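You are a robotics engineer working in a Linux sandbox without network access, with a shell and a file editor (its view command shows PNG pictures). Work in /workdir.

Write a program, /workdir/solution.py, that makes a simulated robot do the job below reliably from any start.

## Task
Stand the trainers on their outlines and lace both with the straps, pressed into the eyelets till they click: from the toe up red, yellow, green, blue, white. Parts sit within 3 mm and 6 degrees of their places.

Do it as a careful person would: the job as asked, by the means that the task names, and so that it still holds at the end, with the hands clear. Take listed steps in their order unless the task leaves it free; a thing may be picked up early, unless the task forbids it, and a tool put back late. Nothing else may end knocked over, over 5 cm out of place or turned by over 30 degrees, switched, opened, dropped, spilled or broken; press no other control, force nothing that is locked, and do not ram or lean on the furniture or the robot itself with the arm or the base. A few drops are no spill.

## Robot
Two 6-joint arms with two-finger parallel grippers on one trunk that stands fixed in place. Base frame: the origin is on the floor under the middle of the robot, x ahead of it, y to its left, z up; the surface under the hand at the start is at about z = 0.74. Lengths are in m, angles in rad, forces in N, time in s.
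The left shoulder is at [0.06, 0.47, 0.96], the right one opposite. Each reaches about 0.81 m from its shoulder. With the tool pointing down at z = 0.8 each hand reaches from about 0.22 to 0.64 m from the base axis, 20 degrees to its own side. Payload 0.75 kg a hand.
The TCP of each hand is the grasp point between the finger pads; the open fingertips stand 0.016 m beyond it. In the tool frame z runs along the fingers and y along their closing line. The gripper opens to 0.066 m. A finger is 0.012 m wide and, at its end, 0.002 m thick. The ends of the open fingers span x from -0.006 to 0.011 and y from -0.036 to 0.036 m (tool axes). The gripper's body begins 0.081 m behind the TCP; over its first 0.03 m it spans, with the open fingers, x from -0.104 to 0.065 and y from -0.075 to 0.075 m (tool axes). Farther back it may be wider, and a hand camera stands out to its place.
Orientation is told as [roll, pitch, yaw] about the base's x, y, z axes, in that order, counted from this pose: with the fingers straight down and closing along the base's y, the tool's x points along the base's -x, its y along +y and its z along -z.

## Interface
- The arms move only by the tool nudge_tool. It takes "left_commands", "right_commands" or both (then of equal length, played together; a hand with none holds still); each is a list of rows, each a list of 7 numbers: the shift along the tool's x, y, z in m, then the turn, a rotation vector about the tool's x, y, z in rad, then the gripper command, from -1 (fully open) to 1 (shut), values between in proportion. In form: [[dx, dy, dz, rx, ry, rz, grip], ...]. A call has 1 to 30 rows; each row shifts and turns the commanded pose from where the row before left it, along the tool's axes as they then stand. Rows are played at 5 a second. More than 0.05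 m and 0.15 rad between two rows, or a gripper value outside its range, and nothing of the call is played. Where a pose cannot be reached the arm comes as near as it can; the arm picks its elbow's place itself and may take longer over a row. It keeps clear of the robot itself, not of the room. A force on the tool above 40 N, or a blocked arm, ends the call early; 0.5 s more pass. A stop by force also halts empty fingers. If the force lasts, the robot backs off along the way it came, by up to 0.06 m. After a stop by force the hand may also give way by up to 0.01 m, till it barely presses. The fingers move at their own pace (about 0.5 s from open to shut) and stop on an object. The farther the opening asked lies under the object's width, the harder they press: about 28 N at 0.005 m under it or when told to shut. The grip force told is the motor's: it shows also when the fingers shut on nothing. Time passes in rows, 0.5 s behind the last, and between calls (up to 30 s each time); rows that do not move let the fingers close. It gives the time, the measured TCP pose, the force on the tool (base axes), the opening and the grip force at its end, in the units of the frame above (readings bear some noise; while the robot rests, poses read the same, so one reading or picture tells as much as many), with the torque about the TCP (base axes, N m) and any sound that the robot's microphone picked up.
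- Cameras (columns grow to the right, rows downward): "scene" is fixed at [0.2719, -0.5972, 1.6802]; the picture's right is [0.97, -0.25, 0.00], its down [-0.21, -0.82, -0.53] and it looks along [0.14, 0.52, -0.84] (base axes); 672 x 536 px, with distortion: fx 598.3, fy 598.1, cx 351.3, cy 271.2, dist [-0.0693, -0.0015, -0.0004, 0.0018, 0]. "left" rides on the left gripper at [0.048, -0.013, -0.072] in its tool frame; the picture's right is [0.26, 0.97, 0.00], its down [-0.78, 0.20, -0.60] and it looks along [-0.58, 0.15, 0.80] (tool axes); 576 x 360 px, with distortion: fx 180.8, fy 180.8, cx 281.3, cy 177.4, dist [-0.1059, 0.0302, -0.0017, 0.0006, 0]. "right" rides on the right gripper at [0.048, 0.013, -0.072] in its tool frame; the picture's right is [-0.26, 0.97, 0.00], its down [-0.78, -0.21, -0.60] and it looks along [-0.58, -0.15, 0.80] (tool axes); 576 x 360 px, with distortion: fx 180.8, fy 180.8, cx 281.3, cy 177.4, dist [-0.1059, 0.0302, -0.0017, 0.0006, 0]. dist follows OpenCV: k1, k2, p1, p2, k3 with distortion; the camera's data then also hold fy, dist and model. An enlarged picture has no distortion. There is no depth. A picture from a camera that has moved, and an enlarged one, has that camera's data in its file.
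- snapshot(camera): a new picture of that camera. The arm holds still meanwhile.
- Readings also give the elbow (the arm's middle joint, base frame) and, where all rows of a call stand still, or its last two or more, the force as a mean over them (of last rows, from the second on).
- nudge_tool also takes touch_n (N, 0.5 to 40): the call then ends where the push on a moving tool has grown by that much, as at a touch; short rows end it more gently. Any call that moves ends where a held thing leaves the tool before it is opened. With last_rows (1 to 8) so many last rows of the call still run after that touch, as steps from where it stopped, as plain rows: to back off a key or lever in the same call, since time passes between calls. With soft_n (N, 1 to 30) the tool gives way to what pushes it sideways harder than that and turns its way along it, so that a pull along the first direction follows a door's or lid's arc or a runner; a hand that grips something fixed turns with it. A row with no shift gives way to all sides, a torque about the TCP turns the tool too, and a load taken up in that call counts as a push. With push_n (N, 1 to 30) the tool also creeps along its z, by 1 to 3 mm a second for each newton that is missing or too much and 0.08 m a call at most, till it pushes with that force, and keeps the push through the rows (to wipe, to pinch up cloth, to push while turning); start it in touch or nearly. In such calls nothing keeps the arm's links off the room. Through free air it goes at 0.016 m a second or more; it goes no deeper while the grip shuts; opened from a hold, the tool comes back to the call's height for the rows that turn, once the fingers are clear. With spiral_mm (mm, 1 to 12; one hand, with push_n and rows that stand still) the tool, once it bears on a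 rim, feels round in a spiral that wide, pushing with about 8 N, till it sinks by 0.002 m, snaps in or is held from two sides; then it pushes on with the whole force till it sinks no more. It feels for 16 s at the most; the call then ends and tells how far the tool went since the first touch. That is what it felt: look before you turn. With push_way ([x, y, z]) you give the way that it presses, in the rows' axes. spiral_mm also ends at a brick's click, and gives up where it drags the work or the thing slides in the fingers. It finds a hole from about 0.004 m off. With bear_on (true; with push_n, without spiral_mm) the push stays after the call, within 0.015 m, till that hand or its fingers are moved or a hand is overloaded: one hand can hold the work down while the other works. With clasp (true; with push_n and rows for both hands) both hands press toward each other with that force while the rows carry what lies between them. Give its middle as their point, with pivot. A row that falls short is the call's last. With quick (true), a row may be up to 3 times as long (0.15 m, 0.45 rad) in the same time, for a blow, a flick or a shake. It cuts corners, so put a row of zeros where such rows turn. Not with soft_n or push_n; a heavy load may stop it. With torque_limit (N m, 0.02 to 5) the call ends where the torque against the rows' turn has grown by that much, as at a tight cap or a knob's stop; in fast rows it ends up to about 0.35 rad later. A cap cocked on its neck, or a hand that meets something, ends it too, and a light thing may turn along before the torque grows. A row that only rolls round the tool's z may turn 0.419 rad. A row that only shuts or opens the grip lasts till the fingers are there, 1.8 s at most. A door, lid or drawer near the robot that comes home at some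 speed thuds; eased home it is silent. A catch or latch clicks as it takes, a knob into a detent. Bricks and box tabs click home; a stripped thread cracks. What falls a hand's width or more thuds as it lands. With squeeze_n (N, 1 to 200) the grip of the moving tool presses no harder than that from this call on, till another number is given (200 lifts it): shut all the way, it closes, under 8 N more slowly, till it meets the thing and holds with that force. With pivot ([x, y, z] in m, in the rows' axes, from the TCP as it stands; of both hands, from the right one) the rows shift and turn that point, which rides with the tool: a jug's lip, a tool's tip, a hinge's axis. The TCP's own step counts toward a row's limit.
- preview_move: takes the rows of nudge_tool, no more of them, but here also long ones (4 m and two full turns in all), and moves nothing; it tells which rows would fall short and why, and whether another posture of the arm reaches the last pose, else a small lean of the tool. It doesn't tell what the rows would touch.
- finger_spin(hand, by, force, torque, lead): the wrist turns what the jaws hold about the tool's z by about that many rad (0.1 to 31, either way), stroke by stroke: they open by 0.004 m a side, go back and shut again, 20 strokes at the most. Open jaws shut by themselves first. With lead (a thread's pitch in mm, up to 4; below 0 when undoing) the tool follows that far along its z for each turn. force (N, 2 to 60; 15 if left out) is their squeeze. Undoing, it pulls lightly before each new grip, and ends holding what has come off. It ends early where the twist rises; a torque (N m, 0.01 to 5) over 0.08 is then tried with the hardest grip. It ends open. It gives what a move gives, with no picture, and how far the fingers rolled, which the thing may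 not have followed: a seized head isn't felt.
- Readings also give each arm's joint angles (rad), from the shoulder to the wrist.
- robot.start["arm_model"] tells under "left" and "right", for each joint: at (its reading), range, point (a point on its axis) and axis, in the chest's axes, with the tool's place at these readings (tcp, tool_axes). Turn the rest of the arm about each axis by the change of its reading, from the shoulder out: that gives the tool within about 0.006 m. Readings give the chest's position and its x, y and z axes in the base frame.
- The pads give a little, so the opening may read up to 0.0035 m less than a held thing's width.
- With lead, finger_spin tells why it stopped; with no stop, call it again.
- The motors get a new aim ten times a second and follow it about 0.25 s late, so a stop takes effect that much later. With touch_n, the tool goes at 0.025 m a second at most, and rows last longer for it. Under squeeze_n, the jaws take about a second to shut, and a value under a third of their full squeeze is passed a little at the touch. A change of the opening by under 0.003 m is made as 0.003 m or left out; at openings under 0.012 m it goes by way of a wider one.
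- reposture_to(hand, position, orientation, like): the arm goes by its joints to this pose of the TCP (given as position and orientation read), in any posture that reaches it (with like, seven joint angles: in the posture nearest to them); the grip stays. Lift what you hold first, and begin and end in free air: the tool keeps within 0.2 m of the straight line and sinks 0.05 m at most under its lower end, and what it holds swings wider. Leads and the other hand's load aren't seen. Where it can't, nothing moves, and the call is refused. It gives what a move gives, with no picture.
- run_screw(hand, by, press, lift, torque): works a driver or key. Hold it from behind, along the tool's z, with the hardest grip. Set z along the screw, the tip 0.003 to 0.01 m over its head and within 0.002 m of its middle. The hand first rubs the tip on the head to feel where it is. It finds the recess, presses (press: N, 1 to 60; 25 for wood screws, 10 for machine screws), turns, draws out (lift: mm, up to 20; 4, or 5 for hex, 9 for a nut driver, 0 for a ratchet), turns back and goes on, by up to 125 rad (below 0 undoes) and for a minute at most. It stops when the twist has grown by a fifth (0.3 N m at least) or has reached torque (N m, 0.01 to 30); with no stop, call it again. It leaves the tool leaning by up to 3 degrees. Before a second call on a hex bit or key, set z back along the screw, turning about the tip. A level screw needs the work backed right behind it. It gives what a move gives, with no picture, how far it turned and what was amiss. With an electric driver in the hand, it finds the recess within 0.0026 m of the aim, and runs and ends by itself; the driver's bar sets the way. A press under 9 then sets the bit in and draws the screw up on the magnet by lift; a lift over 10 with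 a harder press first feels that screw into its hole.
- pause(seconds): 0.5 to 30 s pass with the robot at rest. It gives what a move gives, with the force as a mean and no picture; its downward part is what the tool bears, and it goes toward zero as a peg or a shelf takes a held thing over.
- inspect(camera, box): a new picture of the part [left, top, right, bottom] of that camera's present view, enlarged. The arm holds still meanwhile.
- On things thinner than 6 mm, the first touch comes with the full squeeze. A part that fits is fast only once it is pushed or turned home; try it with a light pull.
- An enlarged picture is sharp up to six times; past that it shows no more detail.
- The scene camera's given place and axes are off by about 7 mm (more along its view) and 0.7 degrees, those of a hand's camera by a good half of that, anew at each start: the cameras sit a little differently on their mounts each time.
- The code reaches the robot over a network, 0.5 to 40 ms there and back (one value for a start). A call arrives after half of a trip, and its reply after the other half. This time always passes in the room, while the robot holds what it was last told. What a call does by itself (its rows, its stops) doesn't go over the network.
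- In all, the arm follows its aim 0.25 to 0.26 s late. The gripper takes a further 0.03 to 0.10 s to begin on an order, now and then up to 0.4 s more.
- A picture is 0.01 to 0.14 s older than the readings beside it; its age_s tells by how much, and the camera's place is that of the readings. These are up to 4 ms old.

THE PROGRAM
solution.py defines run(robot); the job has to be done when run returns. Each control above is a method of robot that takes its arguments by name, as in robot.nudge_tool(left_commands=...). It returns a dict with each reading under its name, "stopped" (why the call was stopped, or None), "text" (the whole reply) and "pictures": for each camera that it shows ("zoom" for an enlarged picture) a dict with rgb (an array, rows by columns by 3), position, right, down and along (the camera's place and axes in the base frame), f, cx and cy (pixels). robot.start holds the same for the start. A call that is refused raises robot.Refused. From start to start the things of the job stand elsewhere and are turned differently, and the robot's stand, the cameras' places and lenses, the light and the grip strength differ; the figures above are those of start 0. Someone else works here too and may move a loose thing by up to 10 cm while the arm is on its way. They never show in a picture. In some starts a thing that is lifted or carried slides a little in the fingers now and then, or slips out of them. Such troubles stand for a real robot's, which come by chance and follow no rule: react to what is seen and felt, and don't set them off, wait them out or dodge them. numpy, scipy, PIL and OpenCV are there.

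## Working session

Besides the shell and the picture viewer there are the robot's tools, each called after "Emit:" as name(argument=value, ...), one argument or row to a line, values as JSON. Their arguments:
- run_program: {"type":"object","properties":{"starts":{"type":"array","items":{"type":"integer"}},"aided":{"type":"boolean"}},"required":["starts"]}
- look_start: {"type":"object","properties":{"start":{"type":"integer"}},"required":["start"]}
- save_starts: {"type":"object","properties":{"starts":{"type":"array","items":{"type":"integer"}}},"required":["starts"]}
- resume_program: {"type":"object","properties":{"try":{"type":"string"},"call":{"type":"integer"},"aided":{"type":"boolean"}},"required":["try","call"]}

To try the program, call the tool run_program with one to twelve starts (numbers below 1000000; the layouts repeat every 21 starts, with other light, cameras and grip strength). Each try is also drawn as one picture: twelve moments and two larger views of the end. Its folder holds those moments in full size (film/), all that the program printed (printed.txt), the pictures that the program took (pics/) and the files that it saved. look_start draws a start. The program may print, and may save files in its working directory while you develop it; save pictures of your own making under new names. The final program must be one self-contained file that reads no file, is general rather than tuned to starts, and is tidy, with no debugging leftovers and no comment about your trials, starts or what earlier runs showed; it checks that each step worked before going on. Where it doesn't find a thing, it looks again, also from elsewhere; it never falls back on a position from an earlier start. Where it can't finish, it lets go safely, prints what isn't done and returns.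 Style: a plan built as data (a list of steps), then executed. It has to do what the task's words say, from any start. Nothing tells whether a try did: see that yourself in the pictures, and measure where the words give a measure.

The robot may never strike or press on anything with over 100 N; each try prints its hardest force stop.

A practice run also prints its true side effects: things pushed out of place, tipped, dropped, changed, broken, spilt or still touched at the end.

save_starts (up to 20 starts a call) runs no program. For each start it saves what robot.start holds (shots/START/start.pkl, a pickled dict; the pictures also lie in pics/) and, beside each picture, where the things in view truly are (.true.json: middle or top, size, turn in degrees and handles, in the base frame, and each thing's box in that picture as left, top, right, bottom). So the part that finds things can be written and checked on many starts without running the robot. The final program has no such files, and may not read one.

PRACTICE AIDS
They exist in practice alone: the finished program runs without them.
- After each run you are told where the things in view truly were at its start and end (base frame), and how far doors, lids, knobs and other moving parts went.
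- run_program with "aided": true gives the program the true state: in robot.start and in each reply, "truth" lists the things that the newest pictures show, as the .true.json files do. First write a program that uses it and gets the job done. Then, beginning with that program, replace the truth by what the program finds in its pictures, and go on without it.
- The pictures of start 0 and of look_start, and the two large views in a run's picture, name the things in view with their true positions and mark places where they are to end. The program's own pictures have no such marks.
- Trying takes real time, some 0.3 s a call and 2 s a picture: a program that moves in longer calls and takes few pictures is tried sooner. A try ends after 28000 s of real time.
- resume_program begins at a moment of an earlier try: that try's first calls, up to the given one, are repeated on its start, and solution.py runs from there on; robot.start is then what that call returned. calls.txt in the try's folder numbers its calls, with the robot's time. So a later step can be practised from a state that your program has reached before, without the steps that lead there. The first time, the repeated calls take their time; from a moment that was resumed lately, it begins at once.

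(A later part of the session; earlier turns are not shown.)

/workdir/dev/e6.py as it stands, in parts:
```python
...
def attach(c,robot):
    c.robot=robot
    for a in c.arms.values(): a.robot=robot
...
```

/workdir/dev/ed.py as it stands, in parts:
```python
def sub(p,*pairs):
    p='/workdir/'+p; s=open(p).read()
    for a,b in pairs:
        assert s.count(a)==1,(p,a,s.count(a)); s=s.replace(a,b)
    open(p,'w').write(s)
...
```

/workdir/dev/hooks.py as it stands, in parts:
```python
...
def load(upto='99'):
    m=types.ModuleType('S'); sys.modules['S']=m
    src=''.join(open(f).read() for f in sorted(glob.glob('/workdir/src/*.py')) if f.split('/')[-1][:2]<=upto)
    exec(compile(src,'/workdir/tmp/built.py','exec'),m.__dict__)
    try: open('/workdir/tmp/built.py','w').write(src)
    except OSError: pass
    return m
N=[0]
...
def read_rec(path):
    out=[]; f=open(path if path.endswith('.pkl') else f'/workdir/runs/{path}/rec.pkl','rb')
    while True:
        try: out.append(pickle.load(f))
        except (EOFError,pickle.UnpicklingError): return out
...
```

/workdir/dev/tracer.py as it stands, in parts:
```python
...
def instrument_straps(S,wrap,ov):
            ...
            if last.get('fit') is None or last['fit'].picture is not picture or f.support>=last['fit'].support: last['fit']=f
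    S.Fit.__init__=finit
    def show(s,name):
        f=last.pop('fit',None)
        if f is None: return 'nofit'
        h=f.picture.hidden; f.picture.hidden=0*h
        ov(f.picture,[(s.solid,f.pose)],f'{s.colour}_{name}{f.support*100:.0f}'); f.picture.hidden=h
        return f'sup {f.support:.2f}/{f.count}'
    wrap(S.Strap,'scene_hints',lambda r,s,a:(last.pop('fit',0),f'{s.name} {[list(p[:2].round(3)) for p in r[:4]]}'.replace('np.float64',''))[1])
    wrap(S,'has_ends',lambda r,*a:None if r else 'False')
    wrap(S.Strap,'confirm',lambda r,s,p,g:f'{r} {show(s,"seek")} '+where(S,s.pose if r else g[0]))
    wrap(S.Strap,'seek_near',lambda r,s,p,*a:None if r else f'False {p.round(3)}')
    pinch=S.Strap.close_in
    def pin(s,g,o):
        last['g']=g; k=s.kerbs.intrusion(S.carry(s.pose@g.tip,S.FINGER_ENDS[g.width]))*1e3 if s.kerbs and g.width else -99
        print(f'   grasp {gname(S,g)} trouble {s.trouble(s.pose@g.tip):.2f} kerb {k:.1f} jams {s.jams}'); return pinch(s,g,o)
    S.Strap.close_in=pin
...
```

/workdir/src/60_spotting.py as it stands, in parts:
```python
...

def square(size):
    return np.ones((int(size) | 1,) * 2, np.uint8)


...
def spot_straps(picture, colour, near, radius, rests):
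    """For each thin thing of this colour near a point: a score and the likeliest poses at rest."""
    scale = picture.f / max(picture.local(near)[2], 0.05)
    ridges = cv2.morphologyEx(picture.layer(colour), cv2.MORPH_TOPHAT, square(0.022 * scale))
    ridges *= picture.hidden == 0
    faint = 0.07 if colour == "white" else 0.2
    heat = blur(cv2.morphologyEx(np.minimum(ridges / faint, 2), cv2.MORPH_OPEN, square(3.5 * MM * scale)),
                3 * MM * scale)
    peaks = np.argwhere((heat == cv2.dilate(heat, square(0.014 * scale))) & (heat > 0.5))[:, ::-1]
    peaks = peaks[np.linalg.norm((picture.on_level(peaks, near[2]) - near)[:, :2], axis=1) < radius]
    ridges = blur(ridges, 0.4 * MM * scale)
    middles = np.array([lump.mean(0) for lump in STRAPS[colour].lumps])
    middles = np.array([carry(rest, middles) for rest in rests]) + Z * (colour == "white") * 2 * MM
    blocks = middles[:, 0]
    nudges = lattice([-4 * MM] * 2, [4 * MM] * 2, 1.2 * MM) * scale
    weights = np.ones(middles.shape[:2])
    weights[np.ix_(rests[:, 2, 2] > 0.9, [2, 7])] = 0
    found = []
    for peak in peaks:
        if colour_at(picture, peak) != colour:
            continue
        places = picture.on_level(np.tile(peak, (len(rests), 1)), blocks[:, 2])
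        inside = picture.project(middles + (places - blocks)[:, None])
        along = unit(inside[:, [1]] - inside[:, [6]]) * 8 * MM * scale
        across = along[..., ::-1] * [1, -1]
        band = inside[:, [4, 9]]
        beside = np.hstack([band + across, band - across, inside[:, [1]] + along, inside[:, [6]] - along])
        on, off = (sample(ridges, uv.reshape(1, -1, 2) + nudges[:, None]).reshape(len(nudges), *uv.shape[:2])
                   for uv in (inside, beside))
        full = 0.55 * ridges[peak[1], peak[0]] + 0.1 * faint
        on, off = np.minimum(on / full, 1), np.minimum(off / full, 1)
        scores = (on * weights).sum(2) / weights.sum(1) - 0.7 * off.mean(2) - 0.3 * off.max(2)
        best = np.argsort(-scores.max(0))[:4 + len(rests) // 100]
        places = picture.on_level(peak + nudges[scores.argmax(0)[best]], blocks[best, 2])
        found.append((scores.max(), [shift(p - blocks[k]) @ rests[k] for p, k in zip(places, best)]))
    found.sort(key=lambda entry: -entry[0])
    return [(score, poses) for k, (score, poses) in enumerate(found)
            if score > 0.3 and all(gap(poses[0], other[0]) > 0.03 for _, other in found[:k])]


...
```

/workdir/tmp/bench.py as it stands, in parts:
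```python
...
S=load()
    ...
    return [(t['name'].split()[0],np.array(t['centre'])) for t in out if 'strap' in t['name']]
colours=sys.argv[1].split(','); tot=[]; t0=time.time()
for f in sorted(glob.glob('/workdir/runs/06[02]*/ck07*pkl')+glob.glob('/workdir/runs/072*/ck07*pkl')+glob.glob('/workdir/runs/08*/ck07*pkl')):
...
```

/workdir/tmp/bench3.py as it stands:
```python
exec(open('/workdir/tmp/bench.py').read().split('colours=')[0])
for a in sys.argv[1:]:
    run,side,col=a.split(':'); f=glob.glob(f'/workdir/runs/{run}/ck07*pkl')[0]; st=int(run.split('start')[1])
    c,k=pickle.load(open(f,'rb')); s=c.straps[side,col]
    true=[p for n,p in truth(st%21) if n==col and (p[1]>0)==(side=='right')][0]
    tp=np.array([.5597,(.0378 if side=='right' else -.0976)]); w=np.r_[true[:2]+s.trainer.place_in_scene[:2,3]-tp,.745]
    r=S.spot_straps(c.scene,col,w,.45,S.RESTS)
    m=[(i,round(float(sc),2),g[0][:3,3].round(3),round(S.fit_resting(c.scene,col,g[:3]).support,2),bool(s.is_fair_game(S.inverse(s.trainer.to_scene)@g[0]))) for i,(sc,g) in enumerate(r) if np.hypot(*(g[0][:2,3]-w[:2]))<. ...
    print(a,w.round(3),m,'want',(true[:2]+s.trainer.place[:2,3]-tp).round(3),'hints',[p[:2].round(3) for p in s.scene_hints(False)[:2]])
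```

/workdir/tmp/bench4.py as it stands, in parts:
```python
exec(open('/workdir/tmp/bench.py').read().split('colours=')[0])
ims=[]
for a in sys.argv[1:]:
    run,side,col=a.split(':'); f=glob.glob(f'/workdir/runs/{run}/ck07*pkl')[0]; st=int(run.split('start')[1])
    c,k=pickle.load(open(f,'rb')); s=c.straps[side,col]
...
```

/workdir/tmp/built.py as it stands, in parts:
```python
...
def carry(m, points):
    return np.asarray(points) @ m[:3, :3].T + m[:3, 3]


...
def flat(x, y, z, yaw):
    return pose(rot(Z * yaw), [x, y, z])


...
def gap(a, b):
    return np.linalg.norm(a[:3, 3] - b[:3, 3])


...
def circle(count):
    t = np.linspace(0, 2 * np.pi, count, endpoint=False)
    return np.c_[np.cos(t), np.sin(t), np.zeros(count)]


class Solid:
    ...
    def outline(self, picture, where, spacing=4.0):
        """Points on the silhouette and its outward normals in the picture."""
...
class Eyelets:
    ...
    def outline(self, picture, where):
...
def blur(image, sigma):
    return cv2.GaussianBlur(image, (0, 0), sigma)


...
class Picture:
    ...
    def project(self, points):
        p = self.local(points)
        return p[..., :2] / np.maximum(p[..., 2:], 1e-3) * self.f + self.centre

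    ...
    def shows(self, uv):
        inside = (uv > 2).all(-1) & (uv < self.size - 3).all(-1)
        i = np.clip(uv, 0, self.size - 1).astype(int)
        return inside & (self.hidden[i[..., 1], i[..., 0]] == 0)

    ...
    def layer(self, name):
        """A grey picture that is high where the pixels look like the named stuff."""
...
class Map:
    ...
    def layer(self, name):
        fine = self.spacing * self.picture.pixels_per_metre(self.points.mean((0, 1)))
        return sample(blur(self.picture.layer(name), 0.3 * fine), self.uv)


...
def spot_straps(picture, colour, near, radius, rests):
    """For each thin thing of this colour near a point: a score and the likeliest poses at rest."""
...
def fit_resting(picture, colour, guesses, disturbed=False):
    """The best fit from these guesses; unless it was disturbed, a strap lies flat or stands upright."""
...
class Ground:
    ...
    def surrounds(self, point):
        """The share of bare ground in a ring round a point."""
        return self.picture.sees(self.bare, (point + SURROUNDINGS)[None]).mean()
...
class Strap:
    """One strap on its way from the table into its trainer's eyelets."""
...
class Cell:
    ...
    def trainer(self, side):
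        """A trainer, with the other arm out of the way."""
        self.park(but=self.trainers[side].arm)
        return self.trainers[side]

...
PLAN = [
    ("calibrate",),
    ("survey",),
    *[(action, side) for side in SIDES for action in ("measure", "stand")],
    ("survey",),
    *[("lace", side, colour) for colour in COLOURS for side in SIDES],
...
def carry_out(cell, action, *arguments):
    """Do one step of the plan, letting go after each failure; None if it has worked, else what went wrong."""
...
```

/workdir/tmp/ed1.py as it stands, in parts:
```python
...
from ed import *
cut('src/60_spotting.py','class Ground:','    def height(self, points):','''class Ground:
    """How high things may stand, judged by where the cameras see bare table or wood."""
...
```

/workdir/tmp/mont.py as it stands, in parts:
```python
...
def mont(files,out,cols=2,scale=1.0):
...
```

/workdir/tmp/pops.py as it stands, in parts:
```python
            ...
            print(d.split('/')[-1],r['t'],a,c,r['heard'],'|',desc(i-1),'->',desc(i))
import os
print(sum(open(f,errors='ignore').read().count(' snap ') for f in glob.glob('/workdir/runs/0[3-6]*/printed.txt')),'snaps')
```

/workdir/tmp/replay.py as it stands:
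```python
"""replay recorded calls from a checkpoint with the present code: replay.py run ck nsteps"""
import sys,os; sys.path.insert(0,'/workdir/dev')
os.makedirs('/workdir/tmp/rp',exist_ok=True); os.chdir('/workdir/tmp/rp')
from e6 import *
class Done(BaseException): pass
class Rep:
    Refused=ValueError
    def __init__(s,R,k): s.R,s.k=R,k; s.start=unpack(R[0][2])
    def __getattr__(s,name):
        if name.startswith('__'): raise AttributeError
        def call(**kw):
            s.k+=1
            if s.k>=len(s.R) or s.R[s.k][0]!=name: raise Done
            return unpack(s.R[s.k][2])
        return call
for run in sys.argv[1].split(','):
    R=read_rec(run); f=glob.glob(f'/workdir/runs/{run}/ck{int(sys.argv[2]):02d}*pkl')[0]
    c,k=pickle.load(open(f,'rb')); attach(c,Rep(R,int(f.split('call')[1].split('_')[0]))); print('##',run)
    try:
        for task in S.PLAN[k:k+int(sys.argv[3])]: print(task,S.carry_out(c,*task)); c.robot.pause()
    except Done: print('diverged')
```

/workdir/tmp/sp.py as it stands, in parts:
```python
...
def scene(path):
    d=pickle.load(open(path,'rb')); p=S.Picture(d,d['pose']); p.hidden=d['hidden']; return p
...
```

View /workdir/tmp/m.jpg

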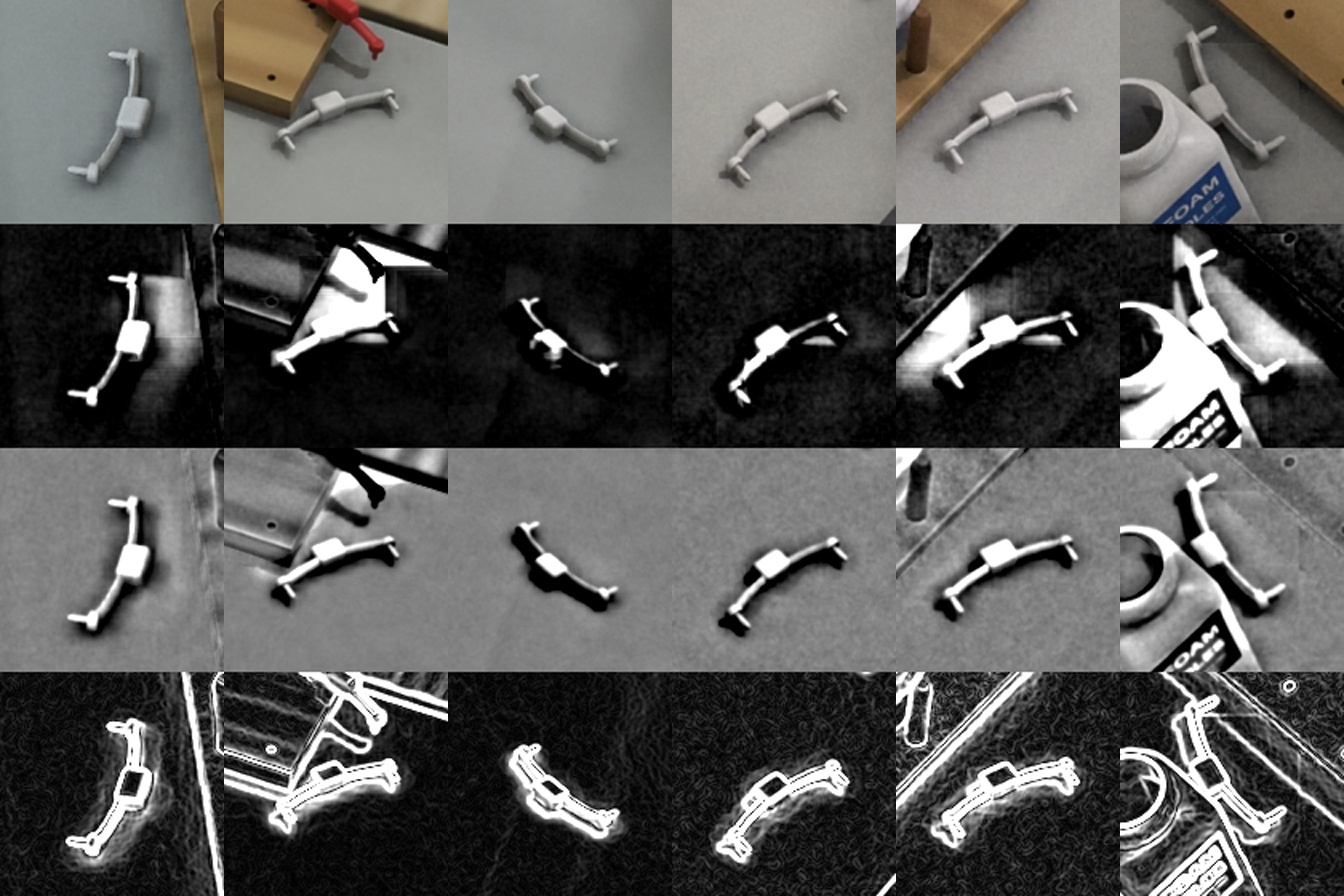

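```bash
cd /workdir; python3 - <<'E'
import sys; sys.path.insert(0,'dev')
from ed import *
sub('src/60_spotting.py',("""    ridges = cv2.morphologyEx(picture.layer(colour), cv2.MORPH_TOPHAT, square(0.022 * scale))
    ridges *= picture.hidden == 0
""","""    layer = picture.layer(colour)
    ridges = cv2.morphologyEx(layer, cv2.MORPH_TOPHAT, square(0.022 * scale))
    if colour == "white":
        usual = cv2.medianBlur(np.uint8(255 * np.clip(layer, 0, 1)), min(int(0.03 * scale) | 1, 199))
        ridges = np.clip(layer - np.float32(usual) / 255, 0, ridges)
    ridges *= picture.hidden == 0
"""))
E
python3 tmp/bench.py white; python3 tmp/bench3.py 062_start43:left:white 062_start46:left:white 062_start59:left:white 072_start40:left:white 072_start40:right:white 072_start64:left:white  | sed 's/np.float64//g; s/array//g'
```

```text
060_start30 L 9  9 2
062_start43 L 1  7 0
062_start55 L 13  9 0
062_start59 L 17  9 0
062_start96 L 12  9 0
072_start40 L 19  9 0
072_start42 L 0  9 0
072_start45 L 3  9 0
072_start67 L 4  9 0
[44  0  1  0  0  0  0  1  0  8] 1.65 s each
062_start43:left:white [ 0.345 -0.09   0.745] [(6, 0.8, ([ 0.371, -0.1  ,  0.754]), (0.14), True), (10, 0.73, ([ 0.343, -0.09 ,  0.744]), (0.8), True)] want [ 0.354 -0.084] hints [([ 0.473, -0.467]), ([ 0.504, -0.473])]
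062_start46:left:white [ 0.418 -0.338  0.745] [(10, 0.78, ([ 0.416, -0.328,  0.754]), (0.74), True), (53, 0.44, ([ 0.431, -0.369,  0.754]), (0.2), True)] want [ 0.409 -0.327] hints [([ 0.408, -0.317]), ([ 0.414, -0.567])]
062_start59:left:white [ 0.307 -0.284  0.745] [(35, 0.48, ([ 0.304, -0.285,  0.744]), (0.4), True)] want [ 0.291 -0.279] hints [([ 0.369, -0.641]), ([ 0.526, -0.438])]
072_start40:left:white [ 0.272 -0.214  0.745] [(26, 0.61, ([ 0.267, -0.205,  0.744]), (0.72), True)] want [ 0.26  -0.222] hints [([ 0.639, -0.424]), ([ 0.409, -0.556])]
072_start40:right:white [0.573 0.386 0.745] [(1, 0.95, ([0.567, 0.404, 0.754]), (0.33), True)] want [0.565 0.378] hints [([0.564, 0.373]), ([0.749, 0.365])]
072_start64:left:white [ 0.365 -0.114  0.745] [(8, 0.76, ([ 0.361, -0.109,  0.744]), (0.73), True)] want [ 0.355 -0.083] hints [([ 0.35 , -0.082]), ([ 0.645, -0.427])]
```

```bash
cd /workdir; cat > tmp/bench5.py <<'E'
exec(open('/workdir/tmp/bench.py').read().split('colours=')[0])
ims=[]
for a in sys.argv[1:]:
    run,side,col=a.split(':'); f=glob.glob(f'/workdir/runs/{run}/ck07*pkl')[0]; st=int(run.split('start')[1])
    c,k=pickle.load(open(f,'rb')); s=c.straps[side,col]
    near=S.carry(s.trainer.place_in_scene,[-0.05,s.arm.side*0.17,-.012])
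    r=S.spot_straps(c.scene,col,near,.45,S.RESTS)
    for sc,g in r[:8]:
        u=c.scene.project(g[0][:3,3]).astype(int)
        P,n=s.solid.outline(c.scene,g[0]); im=c.scene.rgb[...,::-1].copy()
        for v in c.scene.project(S.carry(g[0],P)).astype(int): cv2.circle(im,tuple(v),0,(255,0,255))
        im=cv2.copyMakeBorder(im,200,200,200,200,0)[u[1]+135:u[1]+265,u[0]+135:u[0]+265].copy()
        cv2.putText(im,f'{sc:.2f} {S.fit_resting(c.scene,col,g[:3]).support:.2f} {c.ground.surrounds(g[0][:3,3]):.1f}',(3,12),0,.4,(0,255,255)); ims.append(im)
mont(ims,'/workdir/tmp/m.jpg',8,1.4)
E
python3 tmp/bench5.py 062_start43:left:white 062_start59:left:white 072_start40:left:white 072_start42:left:white
```

```text
(no output)
```

View /workdir/tmp/m.jpg

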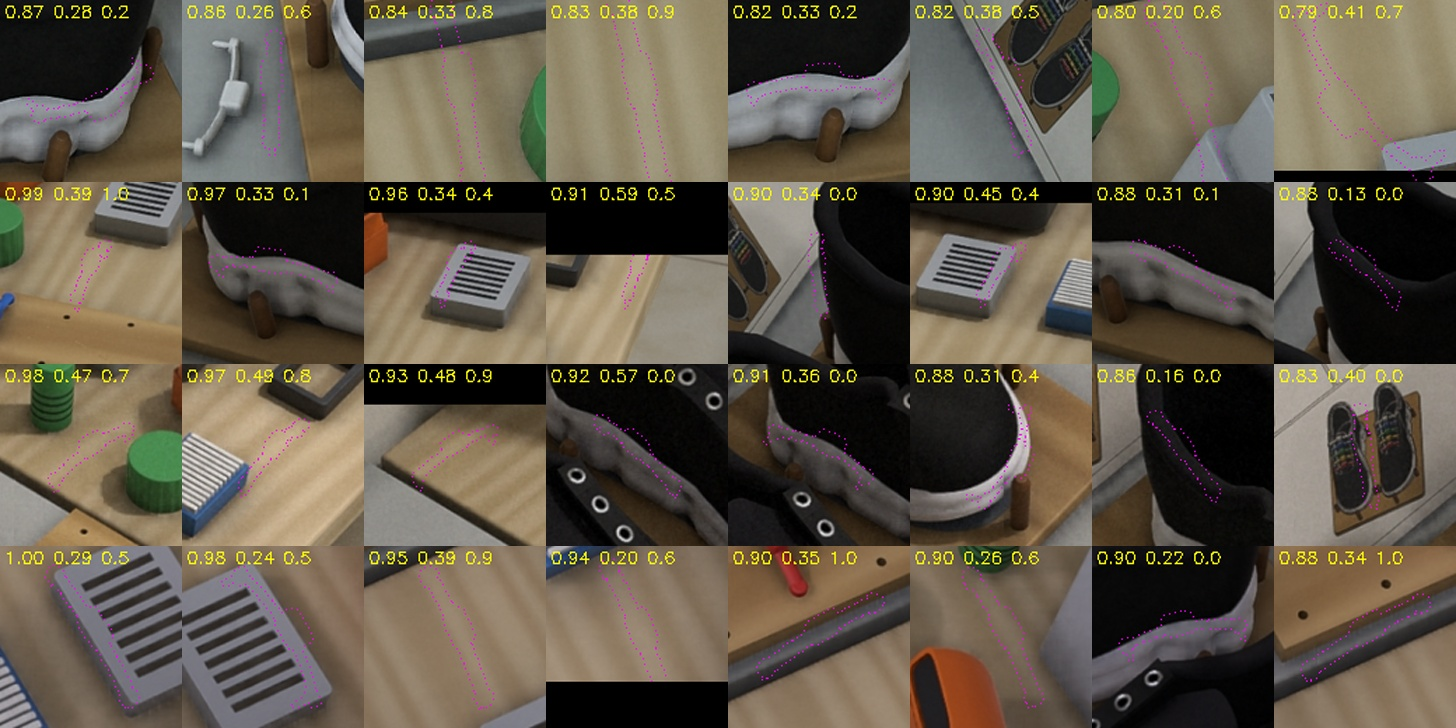

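```bash
cd /workdir; python3 - <<'E'
import sys; sys.path.insert(0,'dev')
from ed import *
sub('src/60_spotting.py',("""    ridges = blur(ridges, 0.4 * MM * scale)
""","""    if colour == "white":
        ridges = cv2.morphologyEx(layer, cv2.MORPH_TOPHAT, square(E('A',0.01) * scale)) * (picture.hidden == 0)
    ridges = blur(ridges, 0.4 * MM * scale)
"""),("""        full = 0.55 * ridges[peak[1], peak[0]] + 0.1 * faint
""","""        full = 0.55 * ridges[peak[1], peak[0]] + 0.1 * faint
        if colour == "white":
            full = E('F',0.3) * layer[peak[1], peak[0]] + E('G',0.02)
"""),("""    found = []
    for peak in peaks:""","""    if colour == "white": weights[:, 0] = 0
    found = []
    for peak in peaks:"""),("def square(size):","import os\nE=lambda n,d:float(os.environ.get(n,d))\ndef square(size):"))
E
(A=0.01 F=0.3 python3 tmp/bench.py white > tmp/b1.txt; A=0.007 F=0.3 python3 tmp/bench.py white > tmp/b2.txt) & A=0.01 F=0.2 python3 tmp/bench.py white > tmp/b3.txt;  A=0.01 F=0.45 python3 tmp/bench.py white > tmp/b4.txt; wait; for i in 1 2 3 4; do cat tmp/b$i.txt | sed 's/_start/:/' | tr '\n' ';'; echo; done
```

```text
060:30 L 9  9 1;062:43 L 1  0 9;062:55 L 13  7 0;062:59 L 17  9 0;062:96 L 12  9 0;072:40 L 19  1 0;[47  2  0  0  0  0  0  1  0  4] 2.03 s each;
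060:30 L 9  9 1;062:55 L 13  2 0;062:59 L 17  2 0;062:96 L 12  9 0;[49  1  2  0  0  0  0  0  0  2] 1.85 s each;
060:30 L 9  9 1;062:55 L 13  8 0;062:59 L 17  9 0;062:96 L 12  9 0;[49  1  0  0  0  0  0  0  1  3] 2.03 s each;
060:23 L 2  0 2;060:30 L 9  9 2;062:43 L 1  1 9;062:55 L 13  6 0;062:59 L 17  9 0;062:96 L 12  9 0;072:113 L 8  0 2;072:67 L 4  1 0;[44  2  3  0  0  0  1  0  0  4] 1.90 s each;
```

```bash
cd /workdir; sed -i "s#glob.glob('/workdir/src/\*.py')#glob.glob(__import__('os').environ.get('SRC','/workdir/src')+'/*.py')#" dev/hooks.py
cat > tmp/grab.py <<'E'
"""collect hand pictures of searches with the strap's pose as finally found"""
import sys
exec(open('/workdir/tmp/replay.py').read().split('for run in')[0])
import io,contextlib
ALL=[];cur=[];old=S.spot_straps
def sp(picture,colour,near,radius,rests):
    if radius<.4: cur.append((picture,colour,near,radius))
    return old(picture,colour,near,radius,rests)
S.spot_straps=sp
def cg(s): s.found=s.pose; raise Done
S.Strap.choose_grasp=cg; S.N[0]=0 if hasattr(S,'N') else 0
for d in sorted(glob.glob('/workdir/runs/06[02]_*')+glob.glob('/workdir/runs/072_*')):
    run=d.split('/')[-1]; R=None
    for ck in (15,16):
        f=glob.glob(f'{d}/ck{ck}*pkl')
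        if not f: continue
        R=R or read_rec(run); c,k=pickle.load(open(f[0],'rb')); attach(c,Rep(R,int(f[0].split('call')[1].split('_')[0]))); cur.clear(); s=c.straps[S.PLAN[k][1:]]
        with contextlib.redirect_stdout(io.StringIO()):
            try: S.carry_out(c,*S.PLAN[k])
            except Done: pass
        p=getattr(s,'found',None)
        if run=='072_start40' and ck==16: p=S.flat(.560,.366,.744,0)
        if p is None: continue
        for pic,col,near,rad in cur:
            if pic.shows(pic.project(S.carry(p,s.solid.points))).mean()>.9 and np.hypot(*(p[:2,3]-near[:2]))<rad: ALL.append((run,ck,pic,near,rad,p))
pickle.dump(ALL,open('/workdir/tmp/hand_white.pkl','wb')); print(len(ALL))
E
sed -i 's/; S.N\[0\]=0 if hasattr(S,.N.) else 0//' tmp/grab.py
cat > tmp/benchh.py <<'E'
import sys,os,time; sys.path.insert(0,'/workdir/dev')
from hooks import *
S=load(); tot=[]; t0=time.time(); line=''
for run,ck,pic,near,rad,p in pickle.load(open('/workdir/tmp/hand_white.pkl','rb')):
    r=S.spot_straps(pic,'white',near,rad,S.RESTS)
    k=next((i for i,(sc,g) in enumerate(r[:9]) if S.gap(g[0],p)<.03 and S.fit_resting(pic,'white',g).support>.45),9); tot.append(k)
    if k: line+=f' {run[:3]}:{run[9:]}/{ck}/{rad:.2f}={k}'
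print(line); print(np.bincount(tot),f'{(time.time()-t0)/len(tot):.2f}')
E
(A=0.0055 F=0.25 python3 tmp/bench.py white > tmp/b1.txt; A=0.007 F=0.22 python3 tmp/bench.py white > tmp/b2.txt) &
SRC=/workdir/tmp/src_069 python3 - <<'E'
import re
s=open('/workdir/dev/tracer.py').read()
exec(open('/workdir/tmp/grab.py').read())
E
wait; for i in 1 2; do cat tmp/b$i.txt | sed 's/_start/:/' | tr '\n' ';'; echo; done; SRC=/workdir/tmp/src_069 python3 tmp/benchh.py; A=0.007 F=0.3 python3 tmp/benchh.py;  A=0.0055 F=0.25 python3 tmp/benchh.py
```

```text
65
060:30 L 9  9 1;062:59 L 17  1 0;062:96 L 12  9 0;[50  2  0  0  0  0  0  0  0  2] 1.84 s each;
060:30 L 9  9 0;062:55 L 13  3 0;062:59 L 17  1 0;062:96 L 12  9 0;[50  1  0  1  0  0  0  0  0  2] 1.86 s each;
 062:43/15/0.18=7 062:55/15/0.18=1 062:55/15/0.18=3 072:40/16/0.18=9 072:40/16/0.18=9 072:40/16/0.18=9 072:40/16/0.18=9 072:40/16/0.18=9 072:40/16/0.18=9 072:40/16/0.18=9 072:40/16/0.18=9 072:40/16/0.18=9 072:40/16/0.18=9 072:40/16/0.18=9 072:40/16/0.18=9 072:40/16/0.18=9 072:40/16/0.18=9 072:40/16/0.18=9 072:40/16/0.18=9 072:40/16/0.18=9 072:64/16/0.09=9 072:64/16/0.18=9 072:64/16/0.18=9 072:67/15/0.18=3
[41  1  0  2  0  0  0  1  0 20] 0.29
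 062:43/15/0.18=9 062:55/15/0.09=9 062:55/15/0.18=2 072:40/16/0.18=9 072:40/16/0.18=9 072:40/16/0.18=9 072:40/16/0.18=9 072:40/16/0.18=9 072:40/16/0.18=9 072:40/16/0.18=9 072:40/16/0.18=9 072:40/16/0.18=9 072:40/16/0.18=1 072:40/16/0.18=9
[51  1  1  0  0  0  0  0  0 12] 0.24
 060:28/15/0.09=1 060:36/15/0.09=2 062:43/15/0.18=9 062:55/15/0.09=9 062:55/15/0.18=4 062:55/15/0.18=9 062:89/15/0.09=1 072:110/15/0.09=1 072:40/16/0.18=9 072:40/16/0.18=9 072:40/16/0.18=9 072:40/16/0.18=9 072:40/16/0.18=9 072:40/16/0.18=9 072:40/16/0.18=9 072:40/16/0.18=9 072:40/16/0.18=9 072:40/16/0.18=2 072:40/16/0.18=9
[46  3  2  0  1  0  0  0  0 13] 0.24
```

```bash
cd /workdir; wc -l src/*.py; cat src/60_spotting.py
```

```text
  106 src/10_geometry.py
  178 src/20_shapes.py
  275 src/30_vision.py
  355 src/40_arm.py
   46 src/50_calibration.py
  191 src/60_spotting.py
  188 src/70_trainer.py
   91 src/75_grasps.py
  490 src/80_strap.py
  148 src/90_main.py
 2068 total
# --------------------------------------------------------- the table's top

def at_rest(height, rolls, pitches, yaws):
    """Poses of a strap whose block is at a height, for all these angles in degrees."""
    return [flat(0, 0, height, yaw * DEG) @ pose(rot(Y * pitch * DEG) @ rot(X * roll * DEG)) @ shift(-BLOCK)
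            for roll in rolls for pitch in pitches for yaw in yaws]


LYING = pose(rot(X * 90 * DEG), Z * (TABLE + BLOCK_HALF[1]))
RESTS = np.array(at_rest(LYING[2, 3], [90], [0], range(0, 360, 8))
                 + at_rest(RACK + BLOCK[2], [0], [0], np.arange(0, 180, 7.5)))
FALLEN = np.array([*RESTS, *at_rest(BOARD + BLOCK_HALF[1], [90], [0], range(0, 360, 8)),
                   *at_rest(TABLE + BLOCK_HALF[2], [180], [0], range(0, 180, 8)),
                   *at_rest(TABLE + 0.012, [90], [-18, 18], range(0, 360, 12)),
                   *at_rest(RACK + 0.02, [0], [25], range(0, 360, 12)),
                   *at_rest(RACK + 0.027, [0], [45, 65], range(0, 360, 12))])
TUMBLED = np.array([rest for height in (0.04, 0.065, 0.09, 0.11, 0.13) for rest in at_rest(
    TABLE + height, (0, 45, 90, 135, 180), (-25, 0, 25), range(0, 360, 15))])
SURROUNDINGS = np.vstack([circle(24) * radius for radius in (0.025, 0.045)])


import os
E=lambda n,d:float(os.environ.get(n,d))
def square(size):
    return np.ones((int(size) | 1,) * 2, np.uint8)


def is_lying(strap):
    return abs(strap[..., 2, 1]) > 0.7


def colour_at(picture, uv):
    levels = {colour: sample(picture.layer(colour), uv[None])[0, 0] for colour in COLOURS}
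    levels["white"] = 0.2
    return max(levels, key=levels.get)


def spot_straps(picture, colour, near, radius, rests):
    """For each thin thing of this colour near a point: a score and the likeliest poses at rest."""
    scale = picture.f / max(picture.local(near)[2], 0.05)
    layer = picture.layer(colour)
    ridges = cv2.morphologyEx(layer, cv2.MORPH_TOPHAT, square(0.022 * scale))
    if colour == "white":
        usual = cv2.medianBlur(np.uint8(255 * np.clip(layer, 0, 1)), min(int(0.03 * scale) | 1, 199))
        ridges = np.clip(layer - np.float32(usual) / 255, 0, ridges)
    ridges *= picture.hidden == 0
    faint = 0.07 if colour == "white" else 0.2
    heat = blur(cv2.morphologyEx(np.minimum(ridges / faint, 2), cv2.MORPH_OPEN, square(3.5 * MM * scale)),
                3 * MM * scale)
    peaks = np.argwhere((heat == cv2.dilate(heat, square(0.014 * scale))) & (heat > 0.5))[:, ::-1]
    peaks = peaks[np.linalg.norm((picture.on_level(peaks, near[2]) - near)[:, :2], axis=1) < radius]
    if colour == "white":
        ridges = cv2.morphologyEx(layer, cv2.MORPH_TOPHAT, square(E('A',0.01) * scale)) * (picture.hidden == 0)
    ridges = blur(ridges, 0.4 * MM * scale)
    middles = np.array([lump.mean(0) for lump in STRAPS[colour].lumps])
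    middles = np.array([carry(rest, middles) for rest in rests]) + Z * (colour == "white") * 2 * MM
    blocks = middles[:, 0]
    nudges = lattice([-4 * MM] * 2, [4 * MM] * 2, 1.2 * MM) * scale
    weights = np.ones(middles.shape[:2])
    weights[np.ix_(rests[:, 2, 2] > 0.9, [2, 7])] = 0
    if colour == "white": weights[:, 0] = 0
    found = []
    for peak in peaks:
        if colour_at(picture, peak) != colour:
            continue
        places = picture.on_level(np.tile(peak, (len(rests), 1)), blocks[:, 2])
        inside = picture.project(middles + (places - blocks)[:, None])
        along = unit(inside[:, [1]] - inside[:, [6]]) * 8 * MM * scale
        across = along[..., ::-1] * [1, -1]
        band = inside[:, [4, 9]]
        beside = np.hstack([band + across, band - across, inside[:, [1]] + along, inside[:, [6]] - along])
        on, off = (sample(ridges, uv.reshape(1, -1, 2) + nudges[:, None]).reshape(len(nudges), *uv.shape[:2])
                   for uv in (inside, beside))
        full = 0.55 * ridges[peak[1], peak[0]] + 0.1 * faint
        if colour == "white":
            full = E('F',0.3) * layer[peak[1], peak[0]] + E('G',0.02)
        on, off = np.minimum(on / full, 1), np.minimum(off / full, 1)
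        scores = (on * weights).sum(2) / weights.sum(1) - 0.7 * off.mean(2) - 0.3 * off.max(2)
        best = np.argsort(-scores.max(0))[:4 + len(rests) // 100]
        places = picture.on_level(peak + nudges[scores.argmax(0)[best]], blocks[best, 2])
        found.append((scores.max(), [shift(p - blocks[k]) @ rests[k] for p, k in zip(places, best)]))
    found.sort(key=lambda entry: -entry[0])
    return [(score, poses) for k, (score, poses) in enumerate(found)
            if score > 0.3 and all(gap(poses[0], other[0]) > 0.03 for _, other in found[:k])]


def fit_resting(picture, colour, guesses, disturbed=False):
    """The best fit from these guesses; unless it was disturbed, a strap lies flat or stands upright."""
    fits = []
    for guess in guesses:
        level = abs(guess[2, 1:3]).max() > np.cos(7 * DEG)
        if level:
            doubt = spread([5, 10, 5], [1.5, 8, 1.5]) if is_lying(guess) else spread([5, 5, 6], [2, 4, 8])
            fits.append((0.04, Fit(picture, STRAPS[colour], colour, guess, doubt, 2.5 * MM)))
        if disturbed or not level:
            fits.append((0, Fit(picture, STRAPS[colour], colour, guess, spread(8, [15, 8, 8]), 2.5 * MM)))
    return max(fits, key=lambda entry: entry[0] + entry[1].support)[1]


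def fit_threaded(picture, colour, guesses):
    """The best fit from these guesses of a strap whose pins are hidden in the eyelets."""
    return max((Fit(picture, SEATED[colour], colour, guess, spread(5, 4), 2 * MM) for guess in guesses),
               key=lambda fit: fit.support)


def fit_held(picture, colour, guess, doubt):
    """Fit a strap that the fingers hold; if that is unclear, start from nearby too."""
    best = Fit(picture, STRAPS[colour], colour, guess, doubt, 2 * MM)
    starts = [(shift(picture.pose[:3, 1] * sign * off * MM) @ guess, doubt, 1.2 * MM)
              for off in (1.5, 3, 4.5, 6) for sign in (1, -1)]
    starts += [(turned(guess, Y * pitch * DEG), 4 * doubt, 7 * MM) for pitch in (0, 20, -20, 40, -40)]
    for start in starts:
        if best.support < 0.7:
            best = max(best, Fit(picture, STRAPS[colour], colour, *start), key=lambda fit: fit.support)
    return best


def has_ends(picture, colour, strap):
    """Whether what looks like a strap ends at its heads, as a streak of light does not."""
    heads, beyond = (
        sample(picture.layer(colour), picture.project(carry(strap, np.array(
            [X * end * (PIN_SPAN[colour] / 2 + more) + lattice([-MM, -MM, MM], [MM, MM, 3 * MM], MM)
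             for end in (-1, 1)])))).mean(1) for more in (0, 8 * MM))
    return abs(heads - beyond).max() > 0.08


class Kerbs:
    """The edges of the racks and the board near a point, from a picture taken over it."""

    def __init__(self, picture, point):
        self.low = point[:2] - 0.05
        top, foot = (Map(picture, self.low, self.low + 0.1, height, MM).layer("wood") for height in (RACK, TABLE))
        wood = cv2.morphologyEx(np.uint8(np.minimum(top, foot) > 0.5), cv2.MORPH_OPEN, square(5))
        inside, outside = (np.minimum(cv2.distanceTransform(mask, cv2.DIST_L2, 3), 50) for mask in (wood, 1 - wood))
        self.depths = (inside - outside) * MM

    def inside(self, points):
        """How far within the wood's edge these points are, seen from above."""
        return sample(self.depths, ((points[:, :2] - self.low) / MM)[None])[0]

    def intrusion(self, points):
        return np.minimum(self.inside(points), RACK - points[:, 2]).max()


class Ground:
    """How high things may stand, judged by where the cameras see bare table or wood."""

    LOW, HIGH, SPACING = np.array([0.0, -0.7]), np.array([1.0, 0.8]), 5 * MM

    def __init__(self, picture, board):
        x, y = np.meshgrid(*(np.arange(a, b, self.SPACING) for a, b in zip(self.LOW, self.HIGH)))
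        self.cells, self.heights = np.dstack([x, y, np.full_like(x, TABLE)]), np.full(x.shape, 0.15, np.float32)
        self.picture = picture
        self.bare = self.carve(picture, carry(board, lattice([-0.3, -0.2, -0.012], [-0.2, 0.2, -0.012], 0.01)))

    def carve(self, picture, probes):
        """Lower the heights by a picture in which these points are mostly bare; returns what is bare in it."""
        r, g, b = cv2.split(np.log(blur(picture.rgb.astype(np.float32), 2) + 10))
        tones = np.dstack([g, r - b, g - (r + b) / 2])
        smooth = picture.hidden == 0
        for layer in (r, g, b):
            smooth &= np.hypot(*np.gradient(layer)) < 0.009
        count, patch = cv2.connectedComponents(
            cv2.morphologyEx(smooth.astype(np.uint8), cv2.MORPH_OPEN, square(5)), connectivity=4)
        area = np.bincount(patch.ravel())
        tone = np.array([np.bincount(patch.ravel(), layer.ravel()) / area for layer in cv2.split(tones)]).T
        uv = picture.project(probes)
        column, row = uv[picture.shows(uv)].astype(int).T
        votes = np.bincount(patch[row, column], 1 - picture.layer("wood")[row, column], count)
        table_tone = tone[1 + votes[1:].argmax()]
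        alike = (area > 1500) & (abs(tone - table_tone - [-0.3, 0, 0]) < [0.42, 0.04, 0.02]).all(1)
        alike[0] = False
        wood = cv2.inRange(tones, table_tone + [-0.7, 0.22, 0.005], table_tone + [0.5, 0.82, 0.115]) // 255
        wood = cv2.morphologyEx(wood, cv2.MORPH_OPEN, square(9))
        table = cv2.dilate(alike[patch].astype(np.uint8), square(7))
        bare = cv2.morphologyEx(table | wood, cv2.MORPH_CLOSE, square(31))
        heights = np.full_like(self.heights, 0.15)
        for height in np.arange(0.142, 0.01, -0.01):
            heights[picture.sees(bare, self.cells + Z * height)] = height
        heights = cv2.morphologyEx(heights, cv2.MORPH_OPEN, square(3))
        heights[picture.sees(wood, self.cells + Z * (RACK - TABLE))] = RACK - TABLE + 0.016
        heights[picture.sees(table, self.cells)] = 0
        self.heights = np.minimum(self.heights, blur(cv2.dilate(heights, square(3)), 0.8))
        return bare

    def height(self, points):
        return sample(self.heights, ((points[:, :2] - self.LOW) / self.SPACING)[None])[0]

    def surrounds(self, point):
        """The share of bare ground in a ring round a point."""
        return self.picture.sees(self.bare, (point + SURROUNDINGS)[None]).mean()
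```

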